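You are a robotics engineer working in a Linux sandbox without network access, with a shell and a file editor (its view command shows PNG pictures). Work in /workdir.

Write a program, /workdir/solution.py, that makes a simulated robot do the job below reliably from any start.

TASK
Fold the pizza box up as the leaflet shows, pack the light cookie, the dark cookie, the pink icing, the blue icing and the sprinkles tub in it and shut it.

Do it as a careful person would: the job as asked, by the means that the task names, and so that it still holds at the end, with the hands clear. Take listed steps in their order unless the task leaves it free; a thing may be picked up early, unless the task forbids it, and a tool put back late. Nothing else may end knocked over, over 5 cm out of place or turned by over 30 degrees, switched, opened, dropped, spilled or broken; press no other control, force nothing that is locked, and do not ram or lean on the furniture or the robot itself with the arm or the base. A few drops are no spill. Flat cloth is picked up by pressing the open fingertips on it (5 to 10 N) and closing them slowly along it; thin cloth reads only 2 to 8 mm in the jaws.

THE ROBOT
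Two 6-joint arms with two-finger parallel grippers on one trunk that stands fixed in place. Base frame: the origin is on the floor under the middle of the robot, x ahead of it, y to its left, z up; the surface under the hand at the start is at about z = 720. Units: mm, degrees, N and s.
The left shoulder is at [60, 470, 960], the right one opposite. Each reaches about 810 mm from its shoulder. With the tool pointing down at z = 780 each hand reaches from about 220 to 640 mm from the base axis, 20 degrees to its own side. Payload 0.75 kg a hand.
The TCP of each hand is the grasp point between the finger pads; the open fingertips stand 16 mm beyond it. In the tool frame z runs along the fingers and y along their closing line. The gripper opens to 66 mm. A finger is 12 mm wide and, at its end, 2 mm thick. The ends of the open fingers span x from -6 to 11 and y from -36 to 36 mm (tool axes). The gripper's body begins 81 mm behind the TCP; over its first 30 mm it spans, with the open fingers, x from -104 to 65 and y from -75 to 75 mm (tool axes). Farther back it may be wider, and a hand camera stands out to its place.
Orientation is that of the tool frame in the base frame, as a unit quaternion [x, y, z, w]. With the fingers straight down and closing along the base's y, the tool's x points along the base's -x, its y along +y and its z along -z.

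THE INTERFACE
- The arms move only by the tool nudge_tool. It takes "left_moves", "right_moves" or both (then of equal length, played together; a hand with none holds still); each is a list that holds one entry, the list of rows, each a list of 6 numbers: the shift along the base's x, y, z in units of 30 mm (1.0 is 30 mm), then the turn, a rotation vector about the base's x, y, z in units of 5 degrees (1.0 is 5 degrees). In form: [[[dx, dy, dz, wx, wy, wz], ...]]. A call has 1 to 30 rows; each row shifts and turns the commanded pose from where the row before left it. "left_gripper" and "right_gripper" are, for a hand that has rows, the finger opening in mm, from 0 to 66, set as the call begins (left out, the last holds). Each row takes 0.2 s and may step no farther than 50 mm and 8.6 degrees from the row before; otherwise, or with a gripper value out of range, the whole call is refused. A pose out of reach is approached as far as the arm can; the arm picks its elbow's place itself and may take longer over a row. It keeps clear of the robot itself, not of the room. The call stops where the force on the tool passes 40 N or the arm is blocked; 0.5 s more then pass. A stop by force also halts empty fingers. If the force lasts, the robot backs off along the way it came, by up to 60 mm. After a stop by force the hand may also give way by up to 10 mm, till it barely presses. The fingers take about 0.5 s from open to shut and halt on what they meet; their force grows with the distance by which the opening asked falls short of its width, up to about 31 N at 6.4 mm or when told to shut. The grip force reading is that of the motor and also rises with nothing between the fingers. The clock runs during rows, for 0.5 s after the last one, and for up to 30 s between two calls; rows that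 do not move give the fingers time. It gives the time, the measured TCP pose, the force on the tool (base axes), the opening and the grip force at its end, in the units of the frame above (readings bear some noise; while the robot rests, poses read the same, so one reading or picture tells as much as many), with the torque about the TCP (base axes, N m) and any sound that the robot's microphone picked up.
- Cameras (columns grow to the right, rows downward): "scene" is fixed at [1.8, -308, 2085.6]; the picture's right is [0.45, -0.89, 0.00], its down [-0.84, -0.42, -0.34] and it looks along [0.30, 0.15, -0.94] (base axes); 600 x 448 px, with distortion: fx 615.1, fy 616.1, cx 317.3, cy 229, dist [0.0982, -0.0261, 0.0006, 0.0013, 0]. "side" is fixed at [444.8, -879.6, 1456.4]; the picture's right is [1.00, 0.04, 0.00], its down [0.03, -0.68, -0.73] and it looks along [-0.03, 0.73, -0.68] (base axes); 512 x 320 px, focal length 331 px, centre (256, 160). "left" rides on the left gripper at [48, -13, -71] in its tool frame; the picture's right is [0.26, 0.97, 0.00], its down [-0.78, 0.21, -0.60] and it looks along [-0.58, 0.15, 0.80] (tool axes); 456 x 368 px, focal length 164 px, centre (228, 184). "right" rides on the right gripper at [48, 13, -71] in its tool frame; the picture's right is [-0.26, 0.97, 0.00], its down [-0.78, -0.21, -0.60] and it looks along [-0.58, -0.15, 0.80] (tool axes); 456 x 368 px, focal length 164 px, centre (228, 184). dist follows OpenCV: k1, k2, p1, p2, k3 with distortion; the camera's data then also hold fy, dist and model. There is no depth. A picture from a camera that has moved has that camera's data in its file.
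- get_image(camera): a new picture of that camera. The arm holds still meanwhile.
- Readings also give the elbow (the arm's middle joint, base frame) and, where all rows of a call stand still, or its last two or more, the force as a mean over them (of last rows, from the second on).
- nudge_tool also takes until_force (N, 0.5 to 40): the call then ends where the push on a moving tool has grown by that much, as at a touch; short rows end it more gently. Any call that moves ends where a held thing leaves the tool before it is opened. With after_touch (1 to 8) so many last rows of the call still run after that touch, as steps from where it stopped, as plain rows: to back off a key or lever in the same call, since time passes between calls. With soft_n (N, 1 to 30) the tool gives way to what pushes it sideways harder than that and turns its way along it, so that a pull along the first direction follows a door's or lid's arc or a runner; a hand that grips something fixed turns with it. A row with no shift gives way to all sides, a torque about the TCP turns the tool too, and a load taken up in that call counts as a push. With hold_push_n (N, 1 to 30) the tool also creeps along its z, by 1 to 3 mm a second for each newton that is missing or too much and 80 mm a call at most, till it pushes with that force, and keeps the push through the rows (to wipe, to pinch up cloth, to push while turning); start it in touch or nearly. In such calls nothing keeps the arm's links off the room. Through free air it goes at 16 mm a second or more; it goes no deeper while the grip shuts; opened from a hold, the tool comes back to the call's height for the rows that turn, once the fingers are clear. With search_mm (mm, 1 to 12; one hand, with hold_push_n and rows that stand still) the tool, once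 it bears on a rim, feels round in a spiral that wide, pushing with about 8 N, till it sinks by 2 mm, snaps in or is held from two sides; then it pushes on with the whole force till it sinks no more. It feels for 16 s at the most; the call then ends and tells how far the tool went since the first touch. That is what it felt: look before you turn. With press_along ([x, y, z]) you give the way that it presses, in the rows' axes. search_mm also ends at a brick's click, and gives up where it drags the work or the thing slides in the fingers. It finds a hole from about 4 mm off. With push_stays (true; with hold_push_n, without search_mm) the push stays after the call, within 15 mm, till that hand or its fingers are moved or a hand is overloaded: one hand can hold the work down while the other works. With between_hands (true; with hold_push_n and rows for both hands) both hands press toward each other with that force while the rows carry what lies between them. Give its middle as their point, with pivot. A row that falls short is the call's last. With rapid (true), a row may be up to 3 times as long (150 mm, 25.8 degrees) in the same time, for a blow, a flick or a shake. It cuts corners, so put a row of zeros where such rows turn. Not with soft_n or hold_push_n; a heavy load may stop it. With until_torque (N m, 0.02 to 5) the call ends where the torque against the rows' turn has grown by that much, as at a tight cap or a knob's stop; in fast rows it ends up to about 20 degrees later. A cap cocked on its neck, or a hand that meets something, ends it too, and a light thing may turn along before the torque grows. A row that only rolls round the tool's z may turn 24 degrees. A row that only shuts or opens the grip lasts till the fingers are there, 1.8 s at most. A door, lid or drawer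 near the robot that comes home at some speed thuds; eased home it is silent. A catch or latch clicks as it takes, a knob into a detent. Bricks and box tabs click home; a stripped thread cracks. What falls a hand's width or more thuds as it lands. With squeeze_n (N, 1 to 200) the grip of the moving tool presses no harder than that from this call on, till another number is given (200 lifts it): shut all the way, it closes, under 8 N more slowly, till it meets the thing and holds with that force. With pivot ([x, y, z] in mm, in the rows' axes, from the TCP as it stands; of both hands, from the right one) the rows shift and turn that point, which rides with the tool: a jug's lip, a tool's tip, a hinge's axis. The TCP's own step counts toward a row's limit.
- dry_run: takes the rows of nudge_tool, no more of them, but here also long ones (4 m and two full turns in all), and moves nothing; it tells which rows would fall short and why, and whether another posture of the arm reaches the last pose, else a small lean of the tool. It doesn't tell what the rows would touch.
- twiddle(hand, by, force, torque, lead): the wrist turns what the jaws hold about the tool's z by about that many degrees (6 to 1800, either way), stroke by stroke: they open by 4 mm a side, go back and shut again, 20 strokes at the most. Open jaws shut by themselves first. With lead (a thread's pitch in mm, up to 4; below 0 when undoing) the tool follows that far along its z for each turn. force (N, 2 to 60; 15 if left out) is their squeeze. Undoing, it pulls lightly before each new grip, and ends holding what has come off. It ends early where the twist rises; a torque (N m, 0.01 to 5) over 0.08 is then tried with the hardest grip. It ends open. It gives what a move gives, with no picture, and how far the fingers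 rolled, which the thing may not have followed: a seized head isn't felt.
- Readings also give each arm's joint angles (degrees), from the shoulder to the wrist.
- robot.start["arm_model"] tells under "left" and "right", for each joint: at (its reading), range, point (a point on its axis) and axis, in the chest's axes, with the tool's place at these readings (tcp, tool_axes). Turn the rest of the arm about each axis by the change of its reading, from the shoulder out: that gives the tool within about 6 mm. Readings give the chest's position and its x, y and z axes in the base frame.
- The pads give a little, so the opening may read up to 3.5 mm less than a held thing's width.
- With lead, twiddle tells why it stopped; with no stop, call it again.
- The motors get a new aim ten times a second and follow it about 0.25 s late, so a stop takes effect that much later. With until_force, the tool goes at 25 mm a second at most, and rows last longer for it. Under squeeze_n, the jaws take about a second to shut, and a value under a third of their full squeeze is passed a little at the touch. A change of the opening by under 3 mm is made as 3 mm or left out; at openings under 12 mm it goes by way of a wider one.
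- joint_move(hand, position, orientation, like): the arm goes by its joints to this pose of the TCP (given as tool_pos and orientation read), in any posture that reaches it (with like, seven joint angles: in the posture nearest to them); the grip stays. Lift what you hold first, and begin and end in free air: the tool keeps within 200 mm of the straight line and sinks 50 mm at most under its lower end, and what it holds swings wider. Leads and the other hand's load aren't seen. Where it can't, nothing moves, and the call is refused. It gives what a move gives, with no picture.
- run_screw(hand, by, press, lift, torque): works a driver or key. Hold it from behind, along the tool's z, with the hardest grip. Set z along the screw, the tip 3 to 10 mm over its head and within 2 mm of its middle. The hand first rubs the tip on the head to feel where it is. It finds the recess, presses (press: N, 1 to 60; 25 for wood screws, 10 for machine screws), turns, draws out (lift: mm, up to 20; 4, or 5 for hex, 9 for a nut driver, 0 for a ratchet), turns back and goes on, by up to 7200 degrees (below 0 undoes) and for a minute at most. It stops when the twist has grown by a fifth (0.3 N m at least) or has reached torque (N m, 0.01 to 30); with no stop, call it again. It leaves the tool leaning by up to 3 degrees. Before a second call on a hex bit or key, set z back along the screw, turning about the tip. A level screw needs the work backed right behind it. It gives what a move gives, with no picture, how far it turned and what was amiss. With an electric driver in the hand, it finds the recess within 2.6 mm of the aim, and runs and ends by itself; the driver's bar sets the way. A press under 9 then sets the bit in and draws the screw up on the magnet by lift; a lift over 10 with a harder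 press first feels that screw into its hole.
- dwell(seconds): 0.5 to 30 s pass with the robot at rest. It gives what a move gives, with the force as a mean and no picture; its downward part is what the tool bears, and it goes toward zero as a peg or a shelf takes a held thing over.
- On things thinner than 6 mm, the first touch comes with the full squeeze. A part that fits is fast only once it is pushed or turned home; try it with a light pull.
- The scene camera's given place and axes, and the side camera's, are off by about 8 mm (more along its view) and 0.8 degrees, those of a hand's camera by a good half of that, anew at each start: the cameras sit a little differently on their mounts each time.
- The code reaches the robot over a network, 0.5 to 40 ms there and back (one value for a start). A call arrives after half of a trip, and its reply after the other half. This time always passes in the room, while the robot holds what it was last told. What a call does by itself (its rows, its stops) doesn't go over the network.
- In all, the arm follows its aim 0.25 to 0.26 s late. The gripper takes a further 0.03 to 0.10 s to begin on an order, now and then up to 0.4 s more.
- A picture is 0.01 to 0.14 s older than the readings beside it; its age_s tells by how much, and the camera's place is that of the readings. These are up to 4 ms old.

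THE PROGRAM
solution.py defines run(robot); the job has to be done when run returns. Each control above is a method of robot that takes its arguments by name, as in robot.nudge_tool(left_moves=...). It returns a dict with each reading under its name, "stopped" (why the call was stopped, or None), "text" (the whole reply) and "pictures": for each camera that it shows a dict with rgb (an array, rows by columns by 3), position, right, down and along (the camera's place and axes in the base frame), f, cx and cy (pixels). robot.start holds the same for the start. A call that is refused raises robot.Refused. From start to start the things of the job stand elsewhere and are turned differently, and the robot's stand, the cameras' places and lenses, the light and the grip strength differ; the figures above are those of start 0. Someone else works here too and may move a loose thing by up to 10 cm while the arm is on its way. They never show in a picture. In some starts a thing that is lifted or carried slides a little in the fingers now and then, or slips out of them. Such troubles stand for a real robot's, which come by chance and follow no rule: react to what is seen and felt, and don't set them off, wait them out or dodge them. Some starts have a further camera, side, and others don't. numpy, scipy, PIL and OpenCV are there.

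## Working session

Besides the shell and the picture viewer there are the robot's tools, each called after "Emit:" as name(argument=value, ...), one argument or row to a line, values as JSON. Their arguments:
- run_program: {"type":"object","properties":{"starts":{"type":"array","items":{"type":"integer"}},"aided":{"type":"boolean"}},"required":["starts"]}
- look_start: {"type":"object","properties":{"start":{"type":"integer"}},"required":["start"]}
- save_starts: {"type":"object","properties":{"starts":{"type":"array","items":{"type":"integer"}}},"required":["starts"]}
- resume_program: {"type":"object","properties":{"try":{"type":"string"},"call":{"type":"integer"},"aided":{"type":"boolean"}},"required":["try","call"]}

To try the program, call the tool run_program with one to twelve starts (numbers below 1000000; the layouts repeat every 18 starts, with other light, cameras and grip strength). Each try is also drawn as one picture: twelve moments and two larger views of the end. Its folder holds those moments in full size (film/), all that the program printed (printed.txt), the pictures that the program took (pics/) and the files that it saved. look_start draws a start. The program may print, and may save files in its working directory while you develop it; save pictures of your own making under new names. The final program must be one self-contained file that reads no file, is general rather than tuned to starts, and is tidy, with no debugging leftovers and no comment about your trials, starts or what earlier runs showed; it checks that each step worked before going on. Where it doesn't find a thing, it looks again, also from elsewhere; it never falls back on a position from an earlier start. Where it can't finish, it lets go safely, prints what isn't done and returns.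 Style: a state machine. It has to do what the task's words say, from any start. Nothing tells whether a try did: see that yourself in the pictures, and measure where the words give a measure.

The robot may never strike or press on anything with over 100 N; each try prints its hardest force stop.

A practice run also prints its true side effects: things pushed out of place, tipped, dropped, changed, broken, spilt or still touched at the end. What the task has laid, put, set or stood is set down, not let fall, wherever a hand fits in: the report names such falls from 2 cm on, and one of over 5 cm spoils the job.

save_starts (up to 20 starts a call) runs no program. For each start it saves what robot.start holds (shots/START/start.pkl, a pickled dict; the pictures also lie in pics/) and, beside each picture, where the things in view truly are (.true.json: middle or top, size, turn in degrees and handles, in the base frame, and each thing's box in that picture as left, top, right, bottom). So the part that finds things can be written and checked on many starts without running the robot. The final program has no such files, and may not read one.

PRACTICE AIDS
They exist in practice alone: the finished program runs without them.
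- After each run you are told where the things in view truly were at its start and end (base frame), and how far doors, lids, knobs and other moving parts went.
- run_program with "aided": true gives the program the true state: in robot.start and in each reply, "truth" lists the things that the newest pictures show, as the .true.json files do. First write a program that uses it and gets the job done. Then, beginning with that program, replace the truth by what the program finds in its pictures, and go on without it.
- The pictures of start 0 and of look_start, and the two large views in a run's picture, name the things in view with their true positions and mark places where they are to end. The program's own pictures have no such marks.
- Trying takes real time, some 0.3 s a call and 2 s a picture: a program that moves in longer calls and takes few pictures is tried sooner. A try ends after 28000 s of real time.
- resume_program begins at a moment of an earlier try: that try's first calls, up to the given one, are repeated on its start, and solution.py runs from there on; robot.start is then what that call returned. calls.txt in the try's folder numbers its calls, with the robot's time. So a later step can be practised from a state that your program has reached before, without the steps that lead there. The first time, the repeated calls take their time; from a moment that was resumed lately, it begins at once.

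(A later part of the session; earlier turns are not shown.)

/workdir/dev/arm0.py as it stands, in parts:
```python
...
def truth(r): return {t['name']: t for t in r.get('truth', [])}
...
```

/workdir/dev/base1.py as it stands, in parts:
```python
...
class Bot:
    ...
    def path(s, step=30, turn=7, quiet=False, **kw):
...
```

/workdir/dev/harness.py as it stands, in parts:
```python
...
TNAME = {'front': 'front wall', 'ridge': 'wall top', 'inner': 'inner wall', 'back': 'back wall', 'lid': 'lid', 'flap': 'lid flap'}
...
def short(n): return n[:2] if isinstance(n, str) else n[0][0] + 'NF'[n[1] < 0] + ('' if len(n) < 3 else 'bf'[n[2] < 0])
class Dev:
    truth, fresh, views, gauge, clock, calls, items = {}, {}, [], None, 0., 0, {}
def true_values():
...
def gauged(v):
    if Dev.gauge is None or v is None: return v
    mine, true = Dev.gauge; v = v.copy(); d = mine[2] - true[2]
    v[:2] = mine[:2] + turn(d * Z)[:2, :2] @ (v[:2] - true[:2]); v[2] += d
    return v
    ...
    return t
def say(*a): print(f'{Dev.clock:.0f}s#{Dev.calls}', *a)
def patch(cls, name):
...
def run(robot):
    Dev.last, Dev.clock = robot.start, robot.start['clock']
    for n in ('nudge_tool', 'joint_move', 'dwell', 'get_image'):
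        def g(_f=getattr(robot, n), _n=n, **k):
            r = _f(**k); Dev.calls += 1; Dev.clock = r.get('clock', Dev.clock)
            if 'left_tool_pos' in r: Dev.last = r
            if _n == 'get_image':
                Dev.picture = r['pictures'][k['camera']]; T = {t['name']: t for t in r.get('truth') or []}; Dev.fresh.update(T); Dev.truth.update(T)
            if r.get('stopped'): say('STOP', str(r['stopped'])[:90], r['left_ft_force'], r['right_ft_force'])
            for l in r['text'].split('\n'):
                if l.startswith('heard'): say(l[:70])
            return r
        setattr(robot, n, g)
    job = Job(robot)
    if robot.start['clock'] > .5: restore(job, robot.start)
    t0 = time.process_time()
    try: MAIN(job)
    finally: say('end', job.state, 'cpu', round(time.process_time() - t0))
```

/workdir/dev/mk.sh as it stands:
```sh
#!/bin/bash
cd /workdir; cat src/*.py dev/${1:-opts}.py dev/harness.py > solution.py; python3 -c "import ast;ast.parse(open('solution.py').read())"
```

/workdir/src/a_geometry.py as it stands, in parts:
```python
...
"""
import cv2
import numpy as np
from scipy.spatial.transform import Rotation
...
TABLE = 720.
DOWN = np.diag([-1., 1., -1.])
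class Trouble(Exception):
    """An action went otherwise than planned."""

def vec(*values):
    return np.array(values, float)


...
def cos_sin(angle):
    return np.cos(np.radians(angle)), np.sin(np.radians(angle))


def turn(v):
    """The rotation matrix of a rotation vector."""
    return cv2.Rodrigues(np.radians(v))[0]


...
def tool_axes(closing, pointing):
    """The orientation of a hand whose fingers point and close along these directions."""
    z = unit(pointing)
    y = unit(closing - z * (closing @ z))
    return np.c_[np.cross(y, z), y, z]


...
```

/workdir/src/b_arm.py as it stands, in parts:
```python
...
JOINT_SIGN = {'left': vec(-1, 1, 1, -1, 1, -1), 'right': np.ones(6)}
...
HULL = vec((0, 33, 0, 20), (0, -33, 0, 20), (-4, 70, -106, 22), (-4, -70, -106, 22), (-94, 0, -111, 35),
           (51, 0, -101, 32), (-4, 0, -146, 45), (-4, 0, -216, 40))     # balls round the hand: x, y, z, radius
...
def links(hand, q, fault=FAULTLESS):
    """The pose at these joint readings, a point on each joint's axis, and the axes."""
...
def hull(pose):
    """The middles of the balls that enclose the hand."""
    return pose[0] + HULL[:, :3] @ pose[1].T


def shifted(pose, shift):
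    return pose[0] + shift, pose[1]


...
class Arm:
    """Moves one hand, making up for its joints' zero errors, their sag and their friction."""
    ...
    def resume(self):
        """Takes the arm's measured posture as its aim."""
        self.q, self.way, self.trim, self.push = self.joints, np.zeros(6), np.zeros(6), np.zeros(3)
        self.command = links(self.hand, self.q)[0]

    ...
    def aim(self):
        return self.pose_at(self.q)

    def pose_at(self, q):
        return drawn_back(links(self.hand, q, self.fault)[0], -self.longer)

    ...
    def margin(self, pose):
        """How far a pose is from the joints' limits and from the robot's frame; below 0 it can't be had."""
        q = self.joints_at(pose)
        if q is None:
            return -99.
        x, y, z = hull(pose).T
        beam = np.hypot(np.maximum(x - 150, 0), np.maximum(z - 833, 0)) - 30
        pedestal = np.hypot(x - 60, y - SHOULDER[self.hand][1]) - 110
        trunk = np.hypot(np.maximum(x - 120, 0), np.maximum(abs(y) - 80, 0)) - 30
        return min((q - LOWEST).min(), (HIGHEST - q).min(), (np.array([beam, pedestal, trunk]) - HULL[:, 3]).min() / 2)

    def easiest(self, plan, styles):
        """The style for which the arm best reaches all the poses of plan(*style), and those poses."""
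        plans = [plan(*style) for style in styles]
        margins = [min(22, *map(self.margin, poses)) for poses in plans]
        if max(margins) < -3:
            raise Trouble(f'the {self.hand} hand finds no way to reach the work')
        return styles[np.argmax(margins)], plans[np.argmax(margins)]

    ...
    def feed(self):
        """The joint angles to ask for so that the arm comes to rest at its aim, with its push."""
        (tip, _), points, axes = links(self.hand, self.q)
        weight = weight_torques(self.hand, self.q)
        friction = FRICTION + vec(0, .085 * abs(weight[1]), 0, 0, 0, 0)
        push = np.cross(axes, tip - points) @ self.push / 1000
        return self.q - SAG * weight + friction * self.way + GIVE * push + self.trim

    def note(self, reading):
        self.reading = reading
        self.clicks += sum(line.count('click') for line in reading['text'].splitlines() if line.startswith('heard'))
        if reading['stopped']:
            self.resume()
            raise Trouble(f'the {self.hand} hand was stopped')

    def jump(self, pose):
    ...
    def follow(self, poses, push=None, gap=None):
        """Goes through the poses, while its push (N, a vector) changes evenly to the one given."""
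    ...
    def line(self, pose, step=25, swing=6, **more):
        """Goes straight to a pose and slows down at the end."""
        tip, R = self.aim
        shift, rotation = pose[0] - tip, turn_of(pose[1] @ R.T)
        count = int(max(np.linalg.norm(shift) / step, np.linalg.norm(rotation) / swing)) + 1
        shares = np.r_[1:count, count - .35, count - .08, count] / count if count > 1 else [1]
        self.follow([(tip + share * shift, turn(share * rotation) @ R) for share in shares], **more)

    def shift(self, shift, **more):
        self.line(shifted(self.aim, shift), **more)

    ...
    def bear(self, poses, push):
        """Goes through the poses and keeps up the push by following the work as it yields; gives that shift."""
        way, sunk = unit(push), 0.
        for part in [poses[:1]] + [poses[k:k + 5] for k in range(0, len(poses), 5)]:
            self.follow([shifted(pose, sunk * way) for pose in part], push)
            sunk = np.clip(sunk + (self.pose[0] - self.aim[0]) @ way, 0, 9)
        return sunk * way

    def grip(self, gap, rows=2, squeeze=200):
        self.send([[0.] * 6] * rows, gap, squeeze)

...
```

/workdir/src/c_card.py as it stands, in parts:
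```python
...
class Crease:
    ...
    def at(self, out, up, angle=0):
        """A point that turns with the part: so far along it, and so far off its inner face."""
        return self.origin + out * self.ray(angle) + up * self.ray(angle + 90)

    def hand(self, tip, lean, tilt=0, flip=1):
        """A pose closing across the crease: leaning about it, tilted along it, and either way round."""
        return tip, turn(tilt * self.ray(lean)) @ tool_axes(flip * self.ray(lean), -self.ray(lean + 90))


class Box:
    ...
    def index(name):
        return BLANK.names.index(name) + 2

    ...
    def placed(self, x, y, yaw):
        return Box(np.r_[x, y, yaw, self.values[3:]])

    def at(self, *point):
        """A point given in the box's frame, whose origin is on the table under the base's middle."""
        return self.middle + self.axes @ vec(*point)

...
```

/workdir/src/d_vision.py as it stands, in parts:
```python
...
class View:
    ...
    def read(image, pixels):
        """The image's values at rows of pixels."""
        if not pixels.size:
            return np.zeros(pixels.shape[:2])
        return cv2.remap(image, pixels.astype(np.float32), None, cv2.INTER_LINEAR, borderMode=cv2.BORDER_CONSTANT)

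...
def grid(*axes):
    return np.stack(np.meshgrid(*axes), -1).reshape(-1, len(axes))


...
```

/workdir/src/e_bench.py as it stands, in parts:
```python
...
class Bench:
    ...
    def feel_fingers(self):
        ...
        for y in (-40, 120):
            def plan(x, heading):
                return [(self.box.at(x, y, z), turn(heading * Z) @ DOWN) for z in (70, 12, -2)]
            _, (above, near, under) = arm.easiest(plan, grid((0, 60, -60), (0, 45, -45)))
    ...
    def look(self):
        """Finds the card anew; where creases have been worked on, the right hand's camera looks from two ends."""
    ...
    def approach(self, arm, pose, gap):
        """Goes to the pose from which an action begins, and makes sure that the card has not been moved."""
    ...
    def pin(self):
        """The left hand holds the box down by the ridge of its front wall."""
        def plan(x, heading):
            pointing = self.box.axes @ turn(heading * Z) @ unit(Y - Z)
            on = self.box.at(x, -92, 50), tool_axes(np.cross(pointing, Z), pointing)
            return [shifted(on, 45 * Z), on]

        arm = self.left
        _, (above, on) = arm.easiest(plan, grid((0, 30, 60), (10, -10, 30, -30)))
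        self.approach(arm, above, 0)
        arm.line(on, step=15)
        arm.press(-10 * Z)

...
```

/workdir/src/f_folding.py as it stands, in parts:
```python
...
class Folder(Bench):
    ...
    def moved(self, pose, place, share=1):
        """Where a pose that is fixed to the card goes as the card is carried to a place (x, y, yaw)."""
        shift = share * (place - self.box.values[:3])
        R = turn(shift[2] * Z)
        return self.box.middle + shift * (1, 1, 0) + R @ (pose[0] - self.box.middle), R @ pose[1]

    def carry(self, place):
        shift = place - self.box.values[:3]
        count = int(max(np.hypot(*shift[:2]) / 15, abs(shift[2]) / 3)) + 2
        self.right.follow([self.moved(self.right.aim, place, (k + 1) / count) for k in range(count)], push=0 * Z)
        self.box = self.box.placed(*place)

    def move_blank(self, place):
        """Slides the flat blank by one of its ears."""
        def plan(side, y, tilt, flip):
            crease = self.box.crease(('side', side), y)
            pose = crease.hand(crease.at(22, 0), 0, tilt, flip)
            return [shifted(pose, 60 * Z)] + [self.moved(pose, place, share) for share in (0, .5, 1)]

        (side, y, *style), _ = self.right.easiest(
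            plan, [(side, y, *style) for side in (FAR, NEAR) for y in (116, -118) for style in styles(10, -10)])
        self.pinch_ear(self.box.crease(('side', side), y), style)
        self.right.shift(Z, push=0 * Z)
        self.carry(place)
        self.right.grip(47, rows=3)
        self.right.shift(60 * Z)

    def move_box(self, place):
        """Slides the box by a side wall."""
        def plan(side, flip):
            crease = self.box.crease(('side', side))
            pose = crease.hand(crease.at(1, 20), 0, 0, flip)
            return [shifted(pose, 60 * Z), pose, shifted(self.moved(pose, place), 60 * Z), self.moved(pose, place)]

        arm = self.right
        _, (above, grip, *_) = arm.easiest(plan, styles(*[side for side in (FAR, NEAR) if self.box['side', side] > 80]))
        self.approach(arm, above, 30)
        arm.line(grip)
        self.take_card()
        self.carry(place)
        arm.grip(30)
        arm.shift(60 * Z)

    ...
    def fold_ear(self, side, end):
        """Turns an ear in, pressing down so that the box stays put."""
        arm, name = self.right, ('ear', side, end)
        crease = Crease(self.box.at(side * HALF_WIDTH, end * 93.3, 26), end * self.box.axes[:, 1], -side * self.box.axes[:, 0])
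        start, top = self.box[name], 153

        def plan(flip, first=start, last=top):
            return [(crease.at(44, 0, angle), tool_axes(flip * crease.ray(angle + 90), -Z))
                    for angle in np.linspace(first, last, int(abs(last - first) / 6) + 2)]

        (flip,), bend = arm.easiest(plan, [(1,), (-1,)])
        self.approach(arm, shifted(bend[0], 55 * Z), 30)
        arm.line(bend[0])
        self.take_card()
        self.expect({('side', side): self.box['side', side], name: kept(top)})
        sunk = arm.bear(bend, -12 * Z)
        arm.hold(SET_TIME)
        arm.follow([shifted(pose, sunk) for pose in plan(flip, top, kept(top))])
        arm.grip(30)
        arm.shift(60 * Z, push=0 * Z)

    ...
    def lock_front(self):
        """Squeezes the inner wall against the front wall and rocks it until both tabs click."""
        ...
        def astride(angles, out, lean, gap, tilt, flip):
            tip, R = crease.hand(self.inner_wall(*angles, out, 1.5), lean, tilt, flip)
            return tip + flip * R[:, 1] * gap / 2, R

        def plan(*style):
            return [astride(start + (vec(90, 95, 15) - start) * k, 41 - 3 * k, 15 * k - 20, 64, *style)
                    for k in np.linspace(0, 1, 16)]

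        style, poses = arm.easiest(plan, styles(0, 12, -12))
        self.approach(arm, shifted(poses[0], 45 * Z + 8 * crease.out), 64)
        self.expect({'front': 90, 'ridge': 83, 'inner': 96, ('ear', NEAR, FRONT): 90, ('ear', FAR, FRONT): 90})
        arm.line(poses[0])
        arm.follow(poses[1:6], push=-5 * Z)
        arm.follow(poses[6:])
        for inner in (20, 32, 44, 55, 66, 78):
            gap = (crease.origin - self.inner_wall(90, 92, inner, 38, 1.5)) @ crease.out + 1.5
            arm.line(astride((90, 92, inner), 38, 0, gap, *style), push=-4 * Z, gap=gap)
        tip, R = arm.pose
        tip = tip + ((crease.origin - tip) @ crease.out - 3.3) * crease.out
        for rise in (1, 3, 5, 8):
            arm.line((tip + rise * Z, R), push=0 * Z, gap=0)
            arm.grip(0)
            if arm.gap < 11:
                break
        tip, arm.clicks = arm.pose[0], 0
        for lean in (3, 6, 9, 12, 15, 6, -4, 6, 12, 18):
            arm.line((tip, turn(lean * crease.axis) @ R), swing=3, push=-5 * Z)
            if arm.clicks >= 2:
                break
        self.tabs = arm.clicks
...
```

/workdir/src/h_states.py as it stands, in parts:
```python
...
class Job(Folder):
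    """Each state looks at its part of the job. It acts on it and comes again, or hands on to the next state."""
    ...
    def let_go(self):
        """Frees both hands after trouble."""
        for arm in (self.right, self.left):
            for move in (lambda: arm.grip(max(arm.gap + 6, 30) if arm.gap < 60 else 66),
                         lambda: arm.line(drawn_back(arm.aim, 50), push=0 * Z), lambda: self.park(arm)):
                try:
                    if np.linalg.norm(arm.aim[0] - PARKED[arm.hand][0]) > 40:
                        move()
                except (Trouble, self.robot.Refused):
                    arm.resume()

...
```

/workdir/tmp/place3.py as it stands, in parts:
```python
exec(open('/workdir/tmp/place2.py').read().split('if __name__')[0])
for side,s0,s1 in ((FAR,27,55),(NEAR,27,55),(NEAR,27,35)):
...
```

```bash
cd /workdir && cat > tmp/ed.py <<'E'
def sub(p,a,b,n=1):
    p='/workdir/'+p; s=open(p).read(); assert a in s,(p,a); open(p,'w').write(s.replace(a,b) if n==0 else s.replace(a,b,n))
def between(p,a,b,new):
    p='/workdir/'+p; s=open(p).read(); i=s.index(a); j=s.index(b,i) if b else len(s); open(p,'w').write(s[:i]+new+s[j:])
E
python3 - <<'E'
import sys; sys.path.insert(0,'/workdir/tmp')
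from ed import *
sub('src/a_geometry.py','''def vec(*values)''','''class Slipped(Trouble):
    """What the fingers held has left them."""


def vec(*values)''')
sub('src/a_geometry.py','import cv2\n','from contextlib import suppress\n\nimport cv2\n')
sub('src/b_arm.py',"""            raise Trouble(f'the {self.hand} hand was stopped')
""","""            if 'left the tool' in reading['stopped']:
                raise Slipped(f'the {self.hand} hand has lost its hold')
            raise Trouble(f'the {self.hand} hand was stopped')
""")
sub('src/b_arm.py','''        x, y, z = hull(pose).T
''','''        x, y, z = hull(pose).T
        if (z - HULL[:, 3])[2:].min() < TABLE + HEADROOM[self.hand]:
            return -50.
''')
sub('src/b_arm.py','''SAG = ''','''HEADROOM = {'left': 32, 'right': -2}                # of the hand's body over the table; the left works over the tray
SAG = ''')
between('src/f_folding.py',"    def move_blank","    def move_box",'''    def move_blank(self, place):
        """Slides the flat blank under the open fingertips, by the end that is farther from where it belongs."""
        def plan(y, heading, lean):
            pose = self.box.at(0, y, 2), turn(heading * Z) @ turn(lean * Y) @ DOWN
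            return [shifted(pose, 50 * Z), pose, self.moved(pose, place, .5), shifted(self.moved(pose, place), 50 * Z)]

        arm, goal = self.right, self.box.placed(*place)
        ends = sorted((y for y in (-80, 0, 120, 240) if self.box.at(0, y, 0)[0] > 290),
                      key=lambda y: -np.linalg.norm(goal.at(0, y, 0) - self.box.at(0, y, 0)))
        _, (above, on, *_) = arm.easiest(plan, [(y, heading, lean) for y in ends[:1] or [-120]
                                                for lean in (0, -20) for heading in (0, 45, -45)])
        self.approach(arm, above, 66)
        arm.line(on, step=15)
        arm.bear([on], -10 * Z)
        self.carry(place)
        arm.shift(50 * Z, push=0 * Z)

''')
sub('src/f_folding.py',"for k in range(count)], push=0 * Z)","for k in range(count)])")
sub('src/f_folding.py',"""        sunk = arm.bear(bend, -12 * Z)
""","""        free = sum(np.linspace(start, top, len(bend)) < 35)
        arm.follow([shifted(pose, 2 * Z) for pose in bend[:free]])
        sunk = arm.bear(bend[free:], -12 * Z)
""")
sub('src/f_folding.py','"""Turns an ear in, pressing down so that the box stays put."""','"""Turns an ear in; once it is over the flat card, the hand presses down so that the box stays put."""')
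sub('src/f_folding.py',"""            arm.line(astride((90, 92, inner), 38, 0, gap, *style), push=-4 * Z, gap=gap)
""","""            with suppress(Slipped):
                arm.line(astride((90, 92, inner), 38, 0, gap, *style), push=-4 * Z, gap=gap)
""")
sub('src/f_folding.py',"""            arm.line((tip + rise * Z, R), push=0 * Z, gap=0)
""","""            with suppress(Slipped):
                arm.line((tip + rise * Z, R), push=0 * Z, gap=0)
""")
between('src/e_bench.py',"        def plan(x, heading):\n            pointing","        self.approach(arm, above, 0)",'''        def plan(pitch, roll, x, heading):
            pointing = self.box.axes @ turn(heading * Z) @ vec(0, *cos_sin(-pitch))
            on = self.box.at(x, -92, 50), tool_axes(np.cross(pointing, Z), pointing) @ turn(roll * Z)
            return [shifted(on, 45 * Z), on]

        arm = self.left
        _, (above, on) = arm.easiest(plan, grid((52, 45), (0, 90, -90), (0, 30, 60), (10, -10, 30, -30)))
''')
sub('src/h_states.py',"arm.grip(max(arm.gap + 6, 30) if arm.gap < 60 else 66)","arm.grip(66, rows=3)")
sub('dev/harness.py',"""            if r.get('stopped'):""","""            if Dev.verbose and _n == 'nudge_tool':
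                for a in (Dev.job.left, Dev.job.right):
                    if a.hand + '_moves' in k:
                        p = a.pose_at(np.delete(r[a.hand + '_joint angles'], 2) * JOINT_SIGN[a.hand])[0]; B = Dev.job.box
                        say(a.hand[0], ((p - B.middle) @ B.axes).round().astype(int), 'e', ((p - a.aim[0]) @ B.axes).round().astype(int), 'F', (r[a.hand + '_ft_force'] @ B.axes).round().astype(int),
                            'g', k.get(a.hand + '_gripper', ''), r[a.hand + '_finger_gap'], r[a.hand + '_finger_force'], peek(Dev.verbose, a.hand))
            if r.get('stopped'):""")
sub('dev/harness.py',"    job = Job(robot)\n","    job = Dev.job = Job(robot)\n")
sub('dev/harness.py',"def say(*a)","""Dev.verbose = None
def peek(what, hand):
    if what is True: return ''
    cam, *names = what; Dev.fresh = {}; Dev.job.robot.get_image(camera=cam or hand); t = gauged(true_values())
    return ' '.join(f'{short(n)}={Dev.truth["pizza box " + TNAME[n]]["now"]:.0f}' + '?' * ('pizza box ' + TNAME[n] not in Dev.fresh) for n in names) + ('' if t is None else f' d{(t[:3] - Dev.job.box.values[:3]).round().astype(int)} t{Dev.fresh["pizza box"].get("tilt")}')
def say(*a)""")
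E
cat > dev/o1.py <<'E'


USE_TRUTH, EXTRA, STOP_AT = True, False, None
LOUD = 'move_blank move_box lift_side stand_side fold_ear tip_over raise_front roll_front lock_front fold_wing fold_flap'.split()
def MAIN(job):
    job.look(); Dev.verbose = ('', 'front', 'ridge', 'inner')
    job.lock_front(); Dev.verbose = None; job.look()
E
dev/mk.sh o1; grep front runs/055_start1/steps.txt
```

```text
327 525.8 front_wall
338 551.3 front_wall
356 584.1 front_wall
373 603.9 front_wall
393 642.4 front_wall
415 667.7 front_wall
434 690.7 front_wall
454 715.0 front_wall
470 733.1 front_wall
```

Emit:
resume_program(
  try="055_start1",
  call=393,
  aided=true,
)

```text
start 1: the program ran to its end; ended at 690 s after 71 calls; force stops 0; side effects: none; picture: runs/056_start1/film.png
truly, at the start (base frame, mm): pizza box middle [375.0, -152.0, 721.0], turned 146.0 degrees; light cookie middle [334.0, 212.0, 732.0], turned -92.0 degrees; pizza box inside top [374.0, -153.0, 723.0], turned 146.0 degrees; dark cookie middle [344.0, 136.0, 732.0], turned -72.0 degrees; pink icing middle [421.0, 209.0, 735.0], turned -92.0 degrees; blue icing middle [429.0, 133.0, 735.0], turned -92.0 degrees; sprinkles tub middle [503.0, 168.0, 735.0], turned -92.0 degrees; teal party tray middle [415.0, 171.0, 725.0], turned -92.0 degrees; pizza box right side middle [280.0, -86.0, 721.0], turned to 0.0 degrees (shut 90.0, open 0.0); pizza box right front ear middle [349.0, 15.0, 721.0], turned to 0.0 degrees (shut 90.0, open 0.0); pizza box right back ear middle [212.0, -186.0, 721.0], turned to 0.0 degrees (shut 90.0, open 0.0); pizza box front wall middle [444.0, -52.0, 721.0], turned to -0.0 degrees (shut 90.0, open 0.0); pizza box wall top middle [459.0, -29.0, 721.0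], turned to -0.0 degrees (shut 90.0, open 0.0); pizza box back wall middle [307.0, -251.0, 721.0], turned to -0.0 degrees (shut 90.0, open 0.0); pizza box inner wall middle [474.0, -7.0, 721.0], turned to -0.0 degrees (shut 90.0, open 0.0); pizza box left side middle [471.0, -217.0, 721.0], turned to -0.0 degrees (shut 90.0, open 0.0)
truly, at the end (base frame, mm): pizza box middle [434.0, -385.0, 722.0], turned -173.0 degrees; light cookie middle [334.0, 212.0, 732.0], turned -92.0 degrees; pizza box inside top [434.0, -386.0, 723.0], turned -173.0 degrees; dark cookie middle [344.0, 136.0, 732.0], turned -72.0 degrees; pink icing middle [421.0, 209.0, 735.0], turned -92.0 degrees; blue icing middle [429.0, 133.0, 735.0], turned -92.0 degrees; sprinkles tub middle [503.0, 168.0, 735.0], turned -92.0 degrees; pizza box right lid wing middle [357.0, -635.0, 722.0], turned to 0.6 degrees (shut 90.0, open 0.0); pizza box lid flap middle [475.0, -729.0, 722.0], turned to 0.4 degrees (shut 90.0, open 0.0); pizza box lid middle [462.0, -619.0, 722.0], turned to -0.0 degrees (shut 90.0, open 0.0); pizza box right back ear middle [380.0, -486.0, 746.0], turned to 88.6 degrees (shut 90.0, open 0.0); pizza box left lid wing middle [567.0, -610.0, 722.0], turned to 0.1 degrees (shut 90.0, open 0.0); pizza box back wall middle [448.0, -504.0, 722.0], turned to 0.0 degrees (shut 90.0, open 0.0); pizza box left back ear middle [510.0, -472.0, 746.0], turned to 85.0 degrees (shut 90.0, open 0.0); teal party tray middle [415.0, 171.0, 725.0], turned -92.0 degrees; pizza box right side middle [342.0, -396.0, 746.0], turned to 88.8 degrees (shut 90.0, open 0.0)
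truly, parts that move: pizza box right side turns from 90 (shut) to 0 (open) degrees: 0 at the start, 0 to 145.5 on the way, 88.8 at the end; pizza box right front ear turns from 90 (shut) to 0 (open) degrees: 0 at the start, -21.6 to 151.1 on the way, 89.6 at the end; pizza box right back ear turns from 90 (shut) to 0 (open) degrees: 0 at the start, -22 to 151.4 on the way, 88.6 at the end; pizza box front wall turns from 90 (shut) to 0 (open) degrees: -0 at the start, -1.5 to 90.7 on the way, 89.5 at the end; pizza box wall top turns from 90 (shut) to 0 (open) degrees: -0 at the start, -0 to 97.8 on the way, 79.2 at the end; pizza box back wall turns from 90 (shut) to 0 (open) degrees: -0 at the start, -3.6 to 1.7 on the way, 0 at the end; pizza box inner wall turns from 90 (shut) to 0 (open) degrees: -0 at the start, -0.3 to 106.1 on the way, 99.8 at the end; pizza box left side turns from 90 (shut) to 0 (open) degrees: -0 at the start, -0.1 to 139.2 on the way, 88.8 at the end
r=82 ri=80 in=36 d[ 3 -4  0] t0
661s#416 r [ -3 -78  40] e [-3 -2  3] F [-14  -7  -2] g 43.89087582198784 45.1 4.2 fr=82 ri=75 in=42 d[ 6 -3  0] t0
662s#418 r [ -1 -79  27] e [-1 -2 -2] F [7 3 7] g 40.438196570623724 41.6 2.2 fr=86 ri=79 in=51 d[5 0 0] t0
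664s#420 r [ -3 -81  23] e [-3  0  0] F [-3 -1  0] g 35.57200723627591 35.6 0.7 fr=87 ri=85 in=54 d[ 6 -1  0] t0
664s#420 STOP stopped in row 1 (right hand): the held thing left the tool; the commanded pose is now the [-0.3, -0.5, 0.5] [2.8, 1.1, -0.1]
665s#422 r [ -3 -82  22] e [-3  1  4] F [-2  1  4] g 30.050268640815247 30.0 0.3 fr=88 ri=92 in=53 d[ 6 -2  0] t0
666s#424 r [ -6 -88  22] e [-6 -2  7] F [10  5  4] g 23.72180578998086 23.8 1.5 fr=88 ri=95 in=59 d[ 8  1 -1] t0
668s#426 r [ -7 -90  21] e [-7  0  9] F [11  6 11] g 16.171821839187718 19.2 19.1 fr=89 ri=95 in=64 d[9 2 0] t0
669s#428 r [-12 -95  30] e [-5 -1  8] F [ 4  2 -8] g 0.0 16.7 28.2 fr=89 ri=86 in=77 d[13  7  0] t2
670s#430 r [-13 -95  30] e [-6 -2  8] F [ 2  2 -9] g 0.0 16.5 27.6 fr=89 ri=86 in=78 d[13  7 -1] t2
671s#432 r [-13 -95  31] e [-6 -2  7] F [ 3  3 -8] g 0.0 16.2 26.2 fr=89 ri=84 in=80 d[13  7 -1] t3
672s#434 r [-13 -95  31] e [-6 -2  7] F [ 3  1 -9] g 0.0 15.9 25.1 fr=89 ri=84 in=82 d[14  7 -1] t3
672s#436 r [-14 -96  34] e [-7 -3  7] F [-4  0 -8] g 0.0 15.4 23.3 fr=89 ri=81 in=85 d[15  8 -1] t3
673s#438 r [-14 -96  34] e [-7 -3  8] F [-3  0 -9] g 0.0 15.1 22.6 fr=89 ri=80 in=86 d[15  8 -1] t3
674s#440 r [-14 -96  36] e [-7 -3  7] F [  1   1 -10] g 0.0 14.6 20.2 fr=89 ri=78 in=90 d[14  8 -1] t4
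676s#442 r [-14 -97  38] e [-7 -3  8] F [ 2  0 -7] g 0.0 13.0 32.9 fr=89 ri=75 in=96 d[14  8  0] t4
677s#444 r [-19 -98  44] e [-5 -1  6] F [ 1 -1 -8] g  12.2 33.2 fr=89 ri=73 in=99 d[19 10 -1] t6
678s#446 r [-17 -98  44] e [-3 -1  6] F [-13  -5  -3] g  10.8 32.6 fr=90 ri=69 in=106 d[18 11  0] t6
680s#448 r [-17 -98  43] e [-4 -1  5] F [-15  -4  -5] g  8.4 33.4 fr=90 ri=74 in=106 d[19  9  0] t6
680s#450 r [-18 -98  44] e [-4 -1  6] F [-13  -4  -4] g  8.9 32.8 fr=90 ri=77 in=103 d[19  9  0] t7
681s#452 r [-18 -98  44] e [-4 -2  7] F [-5 -3  8] g  9.7 33.7 fr=90 ri=80 in=101 d[19  9  0] t7
681s#452 heard: click, click
682s#454 r [-16 -97  42] e [-2  0  4] F [-3 -2  4] g 40.0 39.7 0.1 fr=90 ri=79 in=100 d[19  9  0] t0
684s#456 r [-19 -97  98] e [-5 -1  5] F [  1   2 -10] g  39.7 0.1 fr=90 ri=79 in=100 d[19  9  0] t0
   moved [18  9  0] err [-1.6  1.6 -0.3] fr=90(+1) ri=79(+4) in=100(+3) eNf=90(-2) eFf=90(-6)
690s#464 end front_wall cpu 3
```

```bash
cd /workdir && grep -rhoE "stopped[^\n]{0,400}" runs/*/printed.txt | sort | uniq -c | sort -rn | cut -c1-420 | awk 'length>150' | head -8; sed -n '1,12p' runs/056_start1/printed.txt | cut -c1-160; grep -n "stopped" dev/arm0.py | cut -c1-250
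```

```text
restored 055_start1 642.4 front_wall
   moved [ 6 -7  0] err [-1.6  1.6  0. ] fr=52(+1) ri=57(-1) in=17(+2)
650s#402 lock_front
651s#404 r [ 54 286 230] e [0 2 0] F [-2  0 -7] g 64.0 65.9 0.0 fr=52? ri=57? in=17? d[ 2 -2  0] t0
652s#406 r [ 54 284 268] e [ 0  0 -2] F [ 2 -1 -8] g  65.9 0.0 fr=52? ri=57? in=17? d[ 2 -2  0] t0
656s#410 r [   0 -131   68] e [0 0 0] F [-3 -3  6] g  65.9 0.2 fr=52 ri=58 in=17 d[ 2 -2  0] t0
657s#412 r [   1 -111   61] e [ 1 -1 -1] F [-14  -9  -6] g  65.9 0.2 fr=60 ri=70 in=20 d[ 3 -4  0] t0
660s#414 r [  1 -88  37] e [ 1 -2  3] F [-2 -5 16] g  65.9 0.1 fr=82 ri=80 in=36 d[ 3 -4  0] t0
661s#416 r [ -3 -78  40] e [-3 -2  3] F [-14  -7  -2] g 43.89087582198784 45.1 4.2 fr=82 ri=75 in=42 d[ 6 -3  0] t0
662s#418 r [ -1 -79  27] e [-1 -2 -2] F [7 3 7] g 40.438196570623724 41.6 2.2 fr=86 ri=79 in=51 d[5 0 0] t0
664s#420 r [ -3 -81  23] e [-3  0  0] F [-3 -1  0] g 35.57200723627591 35.6 0.7 fr=87 ri=85 in=54 d[ 6 -1  0] t0
664s#420 STOP stopped in row 1 (right hand): the held thing left the tool; the commanded pose is now the [-0.3, -0.5, 0.5] [2.8, 1.1, -0.1]
84:            if s.last['stopped'] or 'short' in s.last['text']: print('STOP', s.last["stopped"] or s.last["text"][-520:-200])
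85:            if s.last['stopped']:
```

```bash
cd /workdir && python3 - <<'E'
import sys; sys.path.insert(0,'/workdir/tmp')
from ed import *
sub('dev/harness.py',"say('STOP', str(r['stopped'])[:90], r['left_ft_force'], r['right_ft_force'])","say('STOP', str(r['stopped'])[15:90]); print(Dev.calls, r['text'], file=open('stops.txt', 'a'))")
E
cat > dev/o1.py <<'E'


USE_TRUTH, EXTRA, STOP_AT = True, False, None
LOUD = []
def MAIN(job):
    job.look(); note = Arm.note
    def n(s, r):
        if r['stopped']: print('cmd', s.command[0], 'meas', links(s.hand, np.delete(r['right_joint angles'], 2))[0][0], r['text'][:700])
        note(s, r)
    Arm.note = n
    job.lock_front(); a = job.right; print(a.pose[0] - a.aim[0])
E
dev/mk.sh o1
```

```text
(no output)
```

Emit:
resume_program(
  try="055_start1",
  call=393,
  aided=true,
)

```text
start 1: the program ran to its end; ended at 676 s after 31 calls; force stops 0; side effects: none; picture: runs/057_start1/film.png
truly, at the start (base frame, mm): pizza box middle [375.0, -152.0, 721.0], turned 146.0 degrees; light cookie middle [334.0, 212.0, 732.0], turned -92.0 degrees; pizza box inside top [374.0, -153.0, 723.0], turned 146.0 degrees; dark cookie middle [344.0, 136.0, 732.0], turned -72.0 degrees; pink icing middle [421.0, 209.0, 735.0], turned -92.0 degrees; blue icing middle [429.0, 133.0, 735.0], turned -92.0 degrees; sprinkles tub middle [503.0, 168.0, 735.0], turned -92.0 degrees; teal party tray middle [415.0, 171.0, 725.0], turned -92.0 degrees; pizza box right side middle [280.0, -86.0, 721.0], turned to 0.0 degrees (shut 90.0, open 0.0); pizza box right front ear middle [349.0, 15.0, 721.0], turned to 0.0 degrees (shut 90.0, open 0.0); pizza box right back ear middle [212.0, -186.0, 721.0], turned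 to 0.0 degrees (shut 90.0, open 0.0); pizza box front wall middle [444.0, -52.0, 721.0], turned to -0.0 degrees (shut 90.0, open 0.0); pizza box wall top middle [459.0, -29.0, 721.0], turned to -0.0 degrees (shut 90.0, open 0.0); pizza box back wall middle [307.0, -251.0, 721.0], turned to -0.0 degrees (shut 90.0, open 0.0); pizza box inner wall middle [474.0, -7.0, 721.0], turned to -0.0 degrees (shut 90.0, open 0.0); pizza box left side middle [471.0, -217.0, 721.0], turned to -0.0 degrees (shut 90.0, open 0.0)
truly, at the end (base frame, mm): pizza box middle [436.0, -388.0, 722.0], turned -173.0 degrees; light cookie middle [334.0, 212.0, 732.0], turned -92.0 degrees; pizza box inside top [436.0, -390.0, 723.0], turned -173.0 degrees; dark cookie middle [344.0, 136.0, 732.0], turned -72.0 degrees; pink icing middle [421.0, 209.0, 735.0], turned -92.0 degrees; blue icing middle [429.0, 133.0, 735.0], turned -92.0 degrees; sprinkles tub middle [503.0, 168.0, 735.0], turned -92.0 degrees; pizza box wall top middle [425.0, -295.0, 770.0], turned to 79.6 degrees (shut 90.0, open 0.0); pizza box inner wall middle [425.0, -299.0, 747.0], turned to 99.4 degrees (shut 90.0, open 0.0); pizza box front wall middle [425.0, -292.0, 746.0], turned to 89.5 degrees (shut 90.0, open 0.0); pizza box right front ear middle [363.0, -303.0, 746.0], turned to 89.6 degrees (shut 90.0, open 0.0); pizza box left side middle [528.0, -377.0, 746.0], turned to 88.8 degrees (shut 90.0, open 0.0); pizza box right side middle [345.0, -399.0, 746.0], turned to 88.8 degrees (shut 90.0, open 0.0); pizza box right back ear middle [383.0, -489.0, 746.0], turned to 88.6 degrees (shut 90.0, open 0.0); pizza box left back ear middle [512.0, -475.0, 746.0], turned to 85.0 degrees (shut 90.0, open 0.0);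 pizza box back wall middle [451.0, -508.0, 722.0], turned to -0.0 degrees (shut 90.0, open 0.0)
truly, parts that move: pizza box right side turns from 90 (shut) to 0 (open) degrees: 0 at the start, 0 to 89.5 on the way, 88.8 at the end; pizza box right front ear turns from 90 (shut) to 0 (open) degrees: 0 at the start, 0 to 91.1 on the way, 89.6 at the end; pizza box right back ear turns from 90 (shut) to 0 (open) degrees: 0 at the start, 0 to 88.7 on the way, 88.6 at the end; pizza box front wall turns from 90 (shut) to 0 (open) degrees: -0 at the start, -0 to 90.5 on the way, 89.5 at the end; pizza box wall top turns from 90 (shut) to 0 (open) degrees: -0 at the start, -0 to 79.9 on the way, 79.6 at the end; pizza box back wall turns from 90 (shut) to 0 (open) degrees: -0 at the start, -0 to -0 on the way, -0 at the end; pizza box inner wall turns from 90 (shut) to 0 (open) degrees: -0 at the start, -0 to 108.4 on the way, 99.4 at the end; pizza box left side turns from 90 (shut) to 0 (open) degrees: -0 at the start, -0 to 92.1 on the way, 88.8 at the end
restored 055_start1 642.4 front_wall
   moved [ 6 -7  0] err [-1.4  1.4 -0. ] fr=52(+1) ri=57(-4) in=17(+5)
663s#413 STOP 1 (right hand): the held thing left the tool; the commanded pose is now the
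cmd [ 413.1 -303.2  739.6] meas [ 409.8 -307.1  736.9] clock: 663.2
left_tool_pos: [352.0, 332.8, 1005.1]
left_orientation: [-0.003, 1.0, 0.0, 0.003]
left_ft_force: [-0.3, -0.3, 0.2]
left_moment: [0.01, 0.0, 0.01]
left_finger_gap: 65.9
left_finger_force: 0.0
left_joint angles: [25.2, -6.1, 0.0, 107.5, -0.1, 78.3, 25.6]
left_elbow: [84.9, 458.1, 1265.3]
right_tool_pos: [413.5, -305.6, 752.8]
right_orientation: [-0.119, 0.993, -0.019, 0.015]
right_ft_force: [2.9, 1.7, 0.8]
right_moment: [-0.02, 0.09, -0.02]
right_finger_gap: 30.2
right_finger_force: 0.2
right_joint angles: [26.3, 30.2, 0.0, 111.9, -4.3, 37.2, 15.9]
right_elbow: [241.9, -379.9, 1188.9]
right joints allow a turn about the tool's z of: [160.0, -190.0]
chest position: [0.1, 0.1, 960.1
674s#422 heard: click, click
[6.8 1.6 6.4]
676s#424 end front_wall cpu 1
```

```bash
cd /workdir && grep -iE "stop|command" runs/057_start1/stops.txt | cut -c1-600; grep -rl "stopped in row" runs/*/printed.txt | head -20; grep -rh "force on the tool passed" runs/0[0-4]*/printed.txt | cut -c1-500 | head -3
```

```text
stopped in row 1 (right hand): the held thing left the tool; the commanded pose is now the measured one
runs/002_start0/printed.txt
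runs/009_start13/printed.txt
runs/010_start13/printed.txt
runs/012_start13/printed.txt
runs/013_start13/printed.txt
runs/017_start13/printed.txt
runs/021_start13/printed.txt
runs/035_start13/printed.txt
runs/037_start13/printed.txt
runs/039_start13/printed.txt
runs/046_start13/printed.txt
runs/048_start13/printed.txt
runs/054_start13/printed.txt
runs/055_start1/printed.txt
runs/055_start11/printed.txt
runs/056_start1/printed.txt
left cmd [400.  40. 900.] err [20.2 30.  -0.2] [1.1 1.1 1.6] F [14.9, -13.8, 6.2] q [48.0, 42.6, 0.0, 55.3, 0.0, 83.8, -40.4] stopped in row 4 (left hand): the force on the tool passed its limit at 40 N (the readings are from after the stop) (hand on the other arm); the commanded pose is now the measured one 17.4
right cmd [ 400. -100.  900.] err [ 20.5 -23.4   3. ] [-1.1 -1.  -3. ] F [0.9, -2.5, -3.1] q [44.5, 32.4, 0.0, 72.8, -1.6, 74.9, 47.9] stopped in row 4 (left hand): the force on the tool passed its limit at 40 N (the readings are from after the stop) (hand on the other arm); the commanded pose is now the measured one 17.4
STOP stopped in row 1 (right hand): the force on the tool passed its limit at 40 N (the readings are from after the stop); the commanded pose is now the measured one st position: [-0.1, 0.3, 960.2]
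```

```bash
cd /workdir && python3 - <<'E'
import sys; sys.path.insert(0,'/workdir/tmp')
from ed import *
sub('src/b_arm.py',"self.command = links(self.hand, self.q)[0]","self.command = links(self.hand, self.feed())[0]")
sub('src/f_folding.py',"(vec(90, 95, 15) - start)","(vec(90, 95, start[2] - 3) - start)")
sub('src/f_folding.py',"for inner in (20, 32, 44, 55, 66, 78):","for inner in np.arange(78, min(start[2], 77), -11.5)[::-1]:")
E
cat > dev/opts.py <<'E'


USE_TRUTH, EXTRA, STOP_AT = True, False, None
LOUD = 'move_blank move_box lift_side stand_side fold_ear tip_over raise_front roll_front lock_front fold_wing fold_flap'.split()
def MAIN(job): job.run()
E
python3 - <<'E'
import sys; sys.path.insert(0,'/workdir/tmp')
from ed import *
# route the chatter to a file so that the tool's reply stays short
sub('dev/harness.py',"class Dev:","""import builtins
def print(*a, file=None, **k):
    if file is not None: return builtins.print(*a, file=file, **k)
    with open('log.txt', 'a') as fh: builtins.print(*a, file=fh, **k)
class Dev:""")
E
cat > dev/l.sh <<'E'
#!/bin/bash
# usage: l.sh run [tail]
cd /workdir; for D in runs/$1*; do echo "== $D"; awk '{ if ($0 ~ /^   /) printf "%s", substr($0,3); else printf "\n%s", $0 } END {print ""}' $D/log.txt | sed -E 's/ +/ /g; s/\[ /[/g; s/ \]/]/g; s/moved /m/g; s/ err \[[^]]*\]//g; s/^[0-9]+s//' | cut -c1-170 | tail -n ${2:-100}; done
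E
chmod +x dev/l.sh; dev/mk.sh
```

```text
(no output)
```

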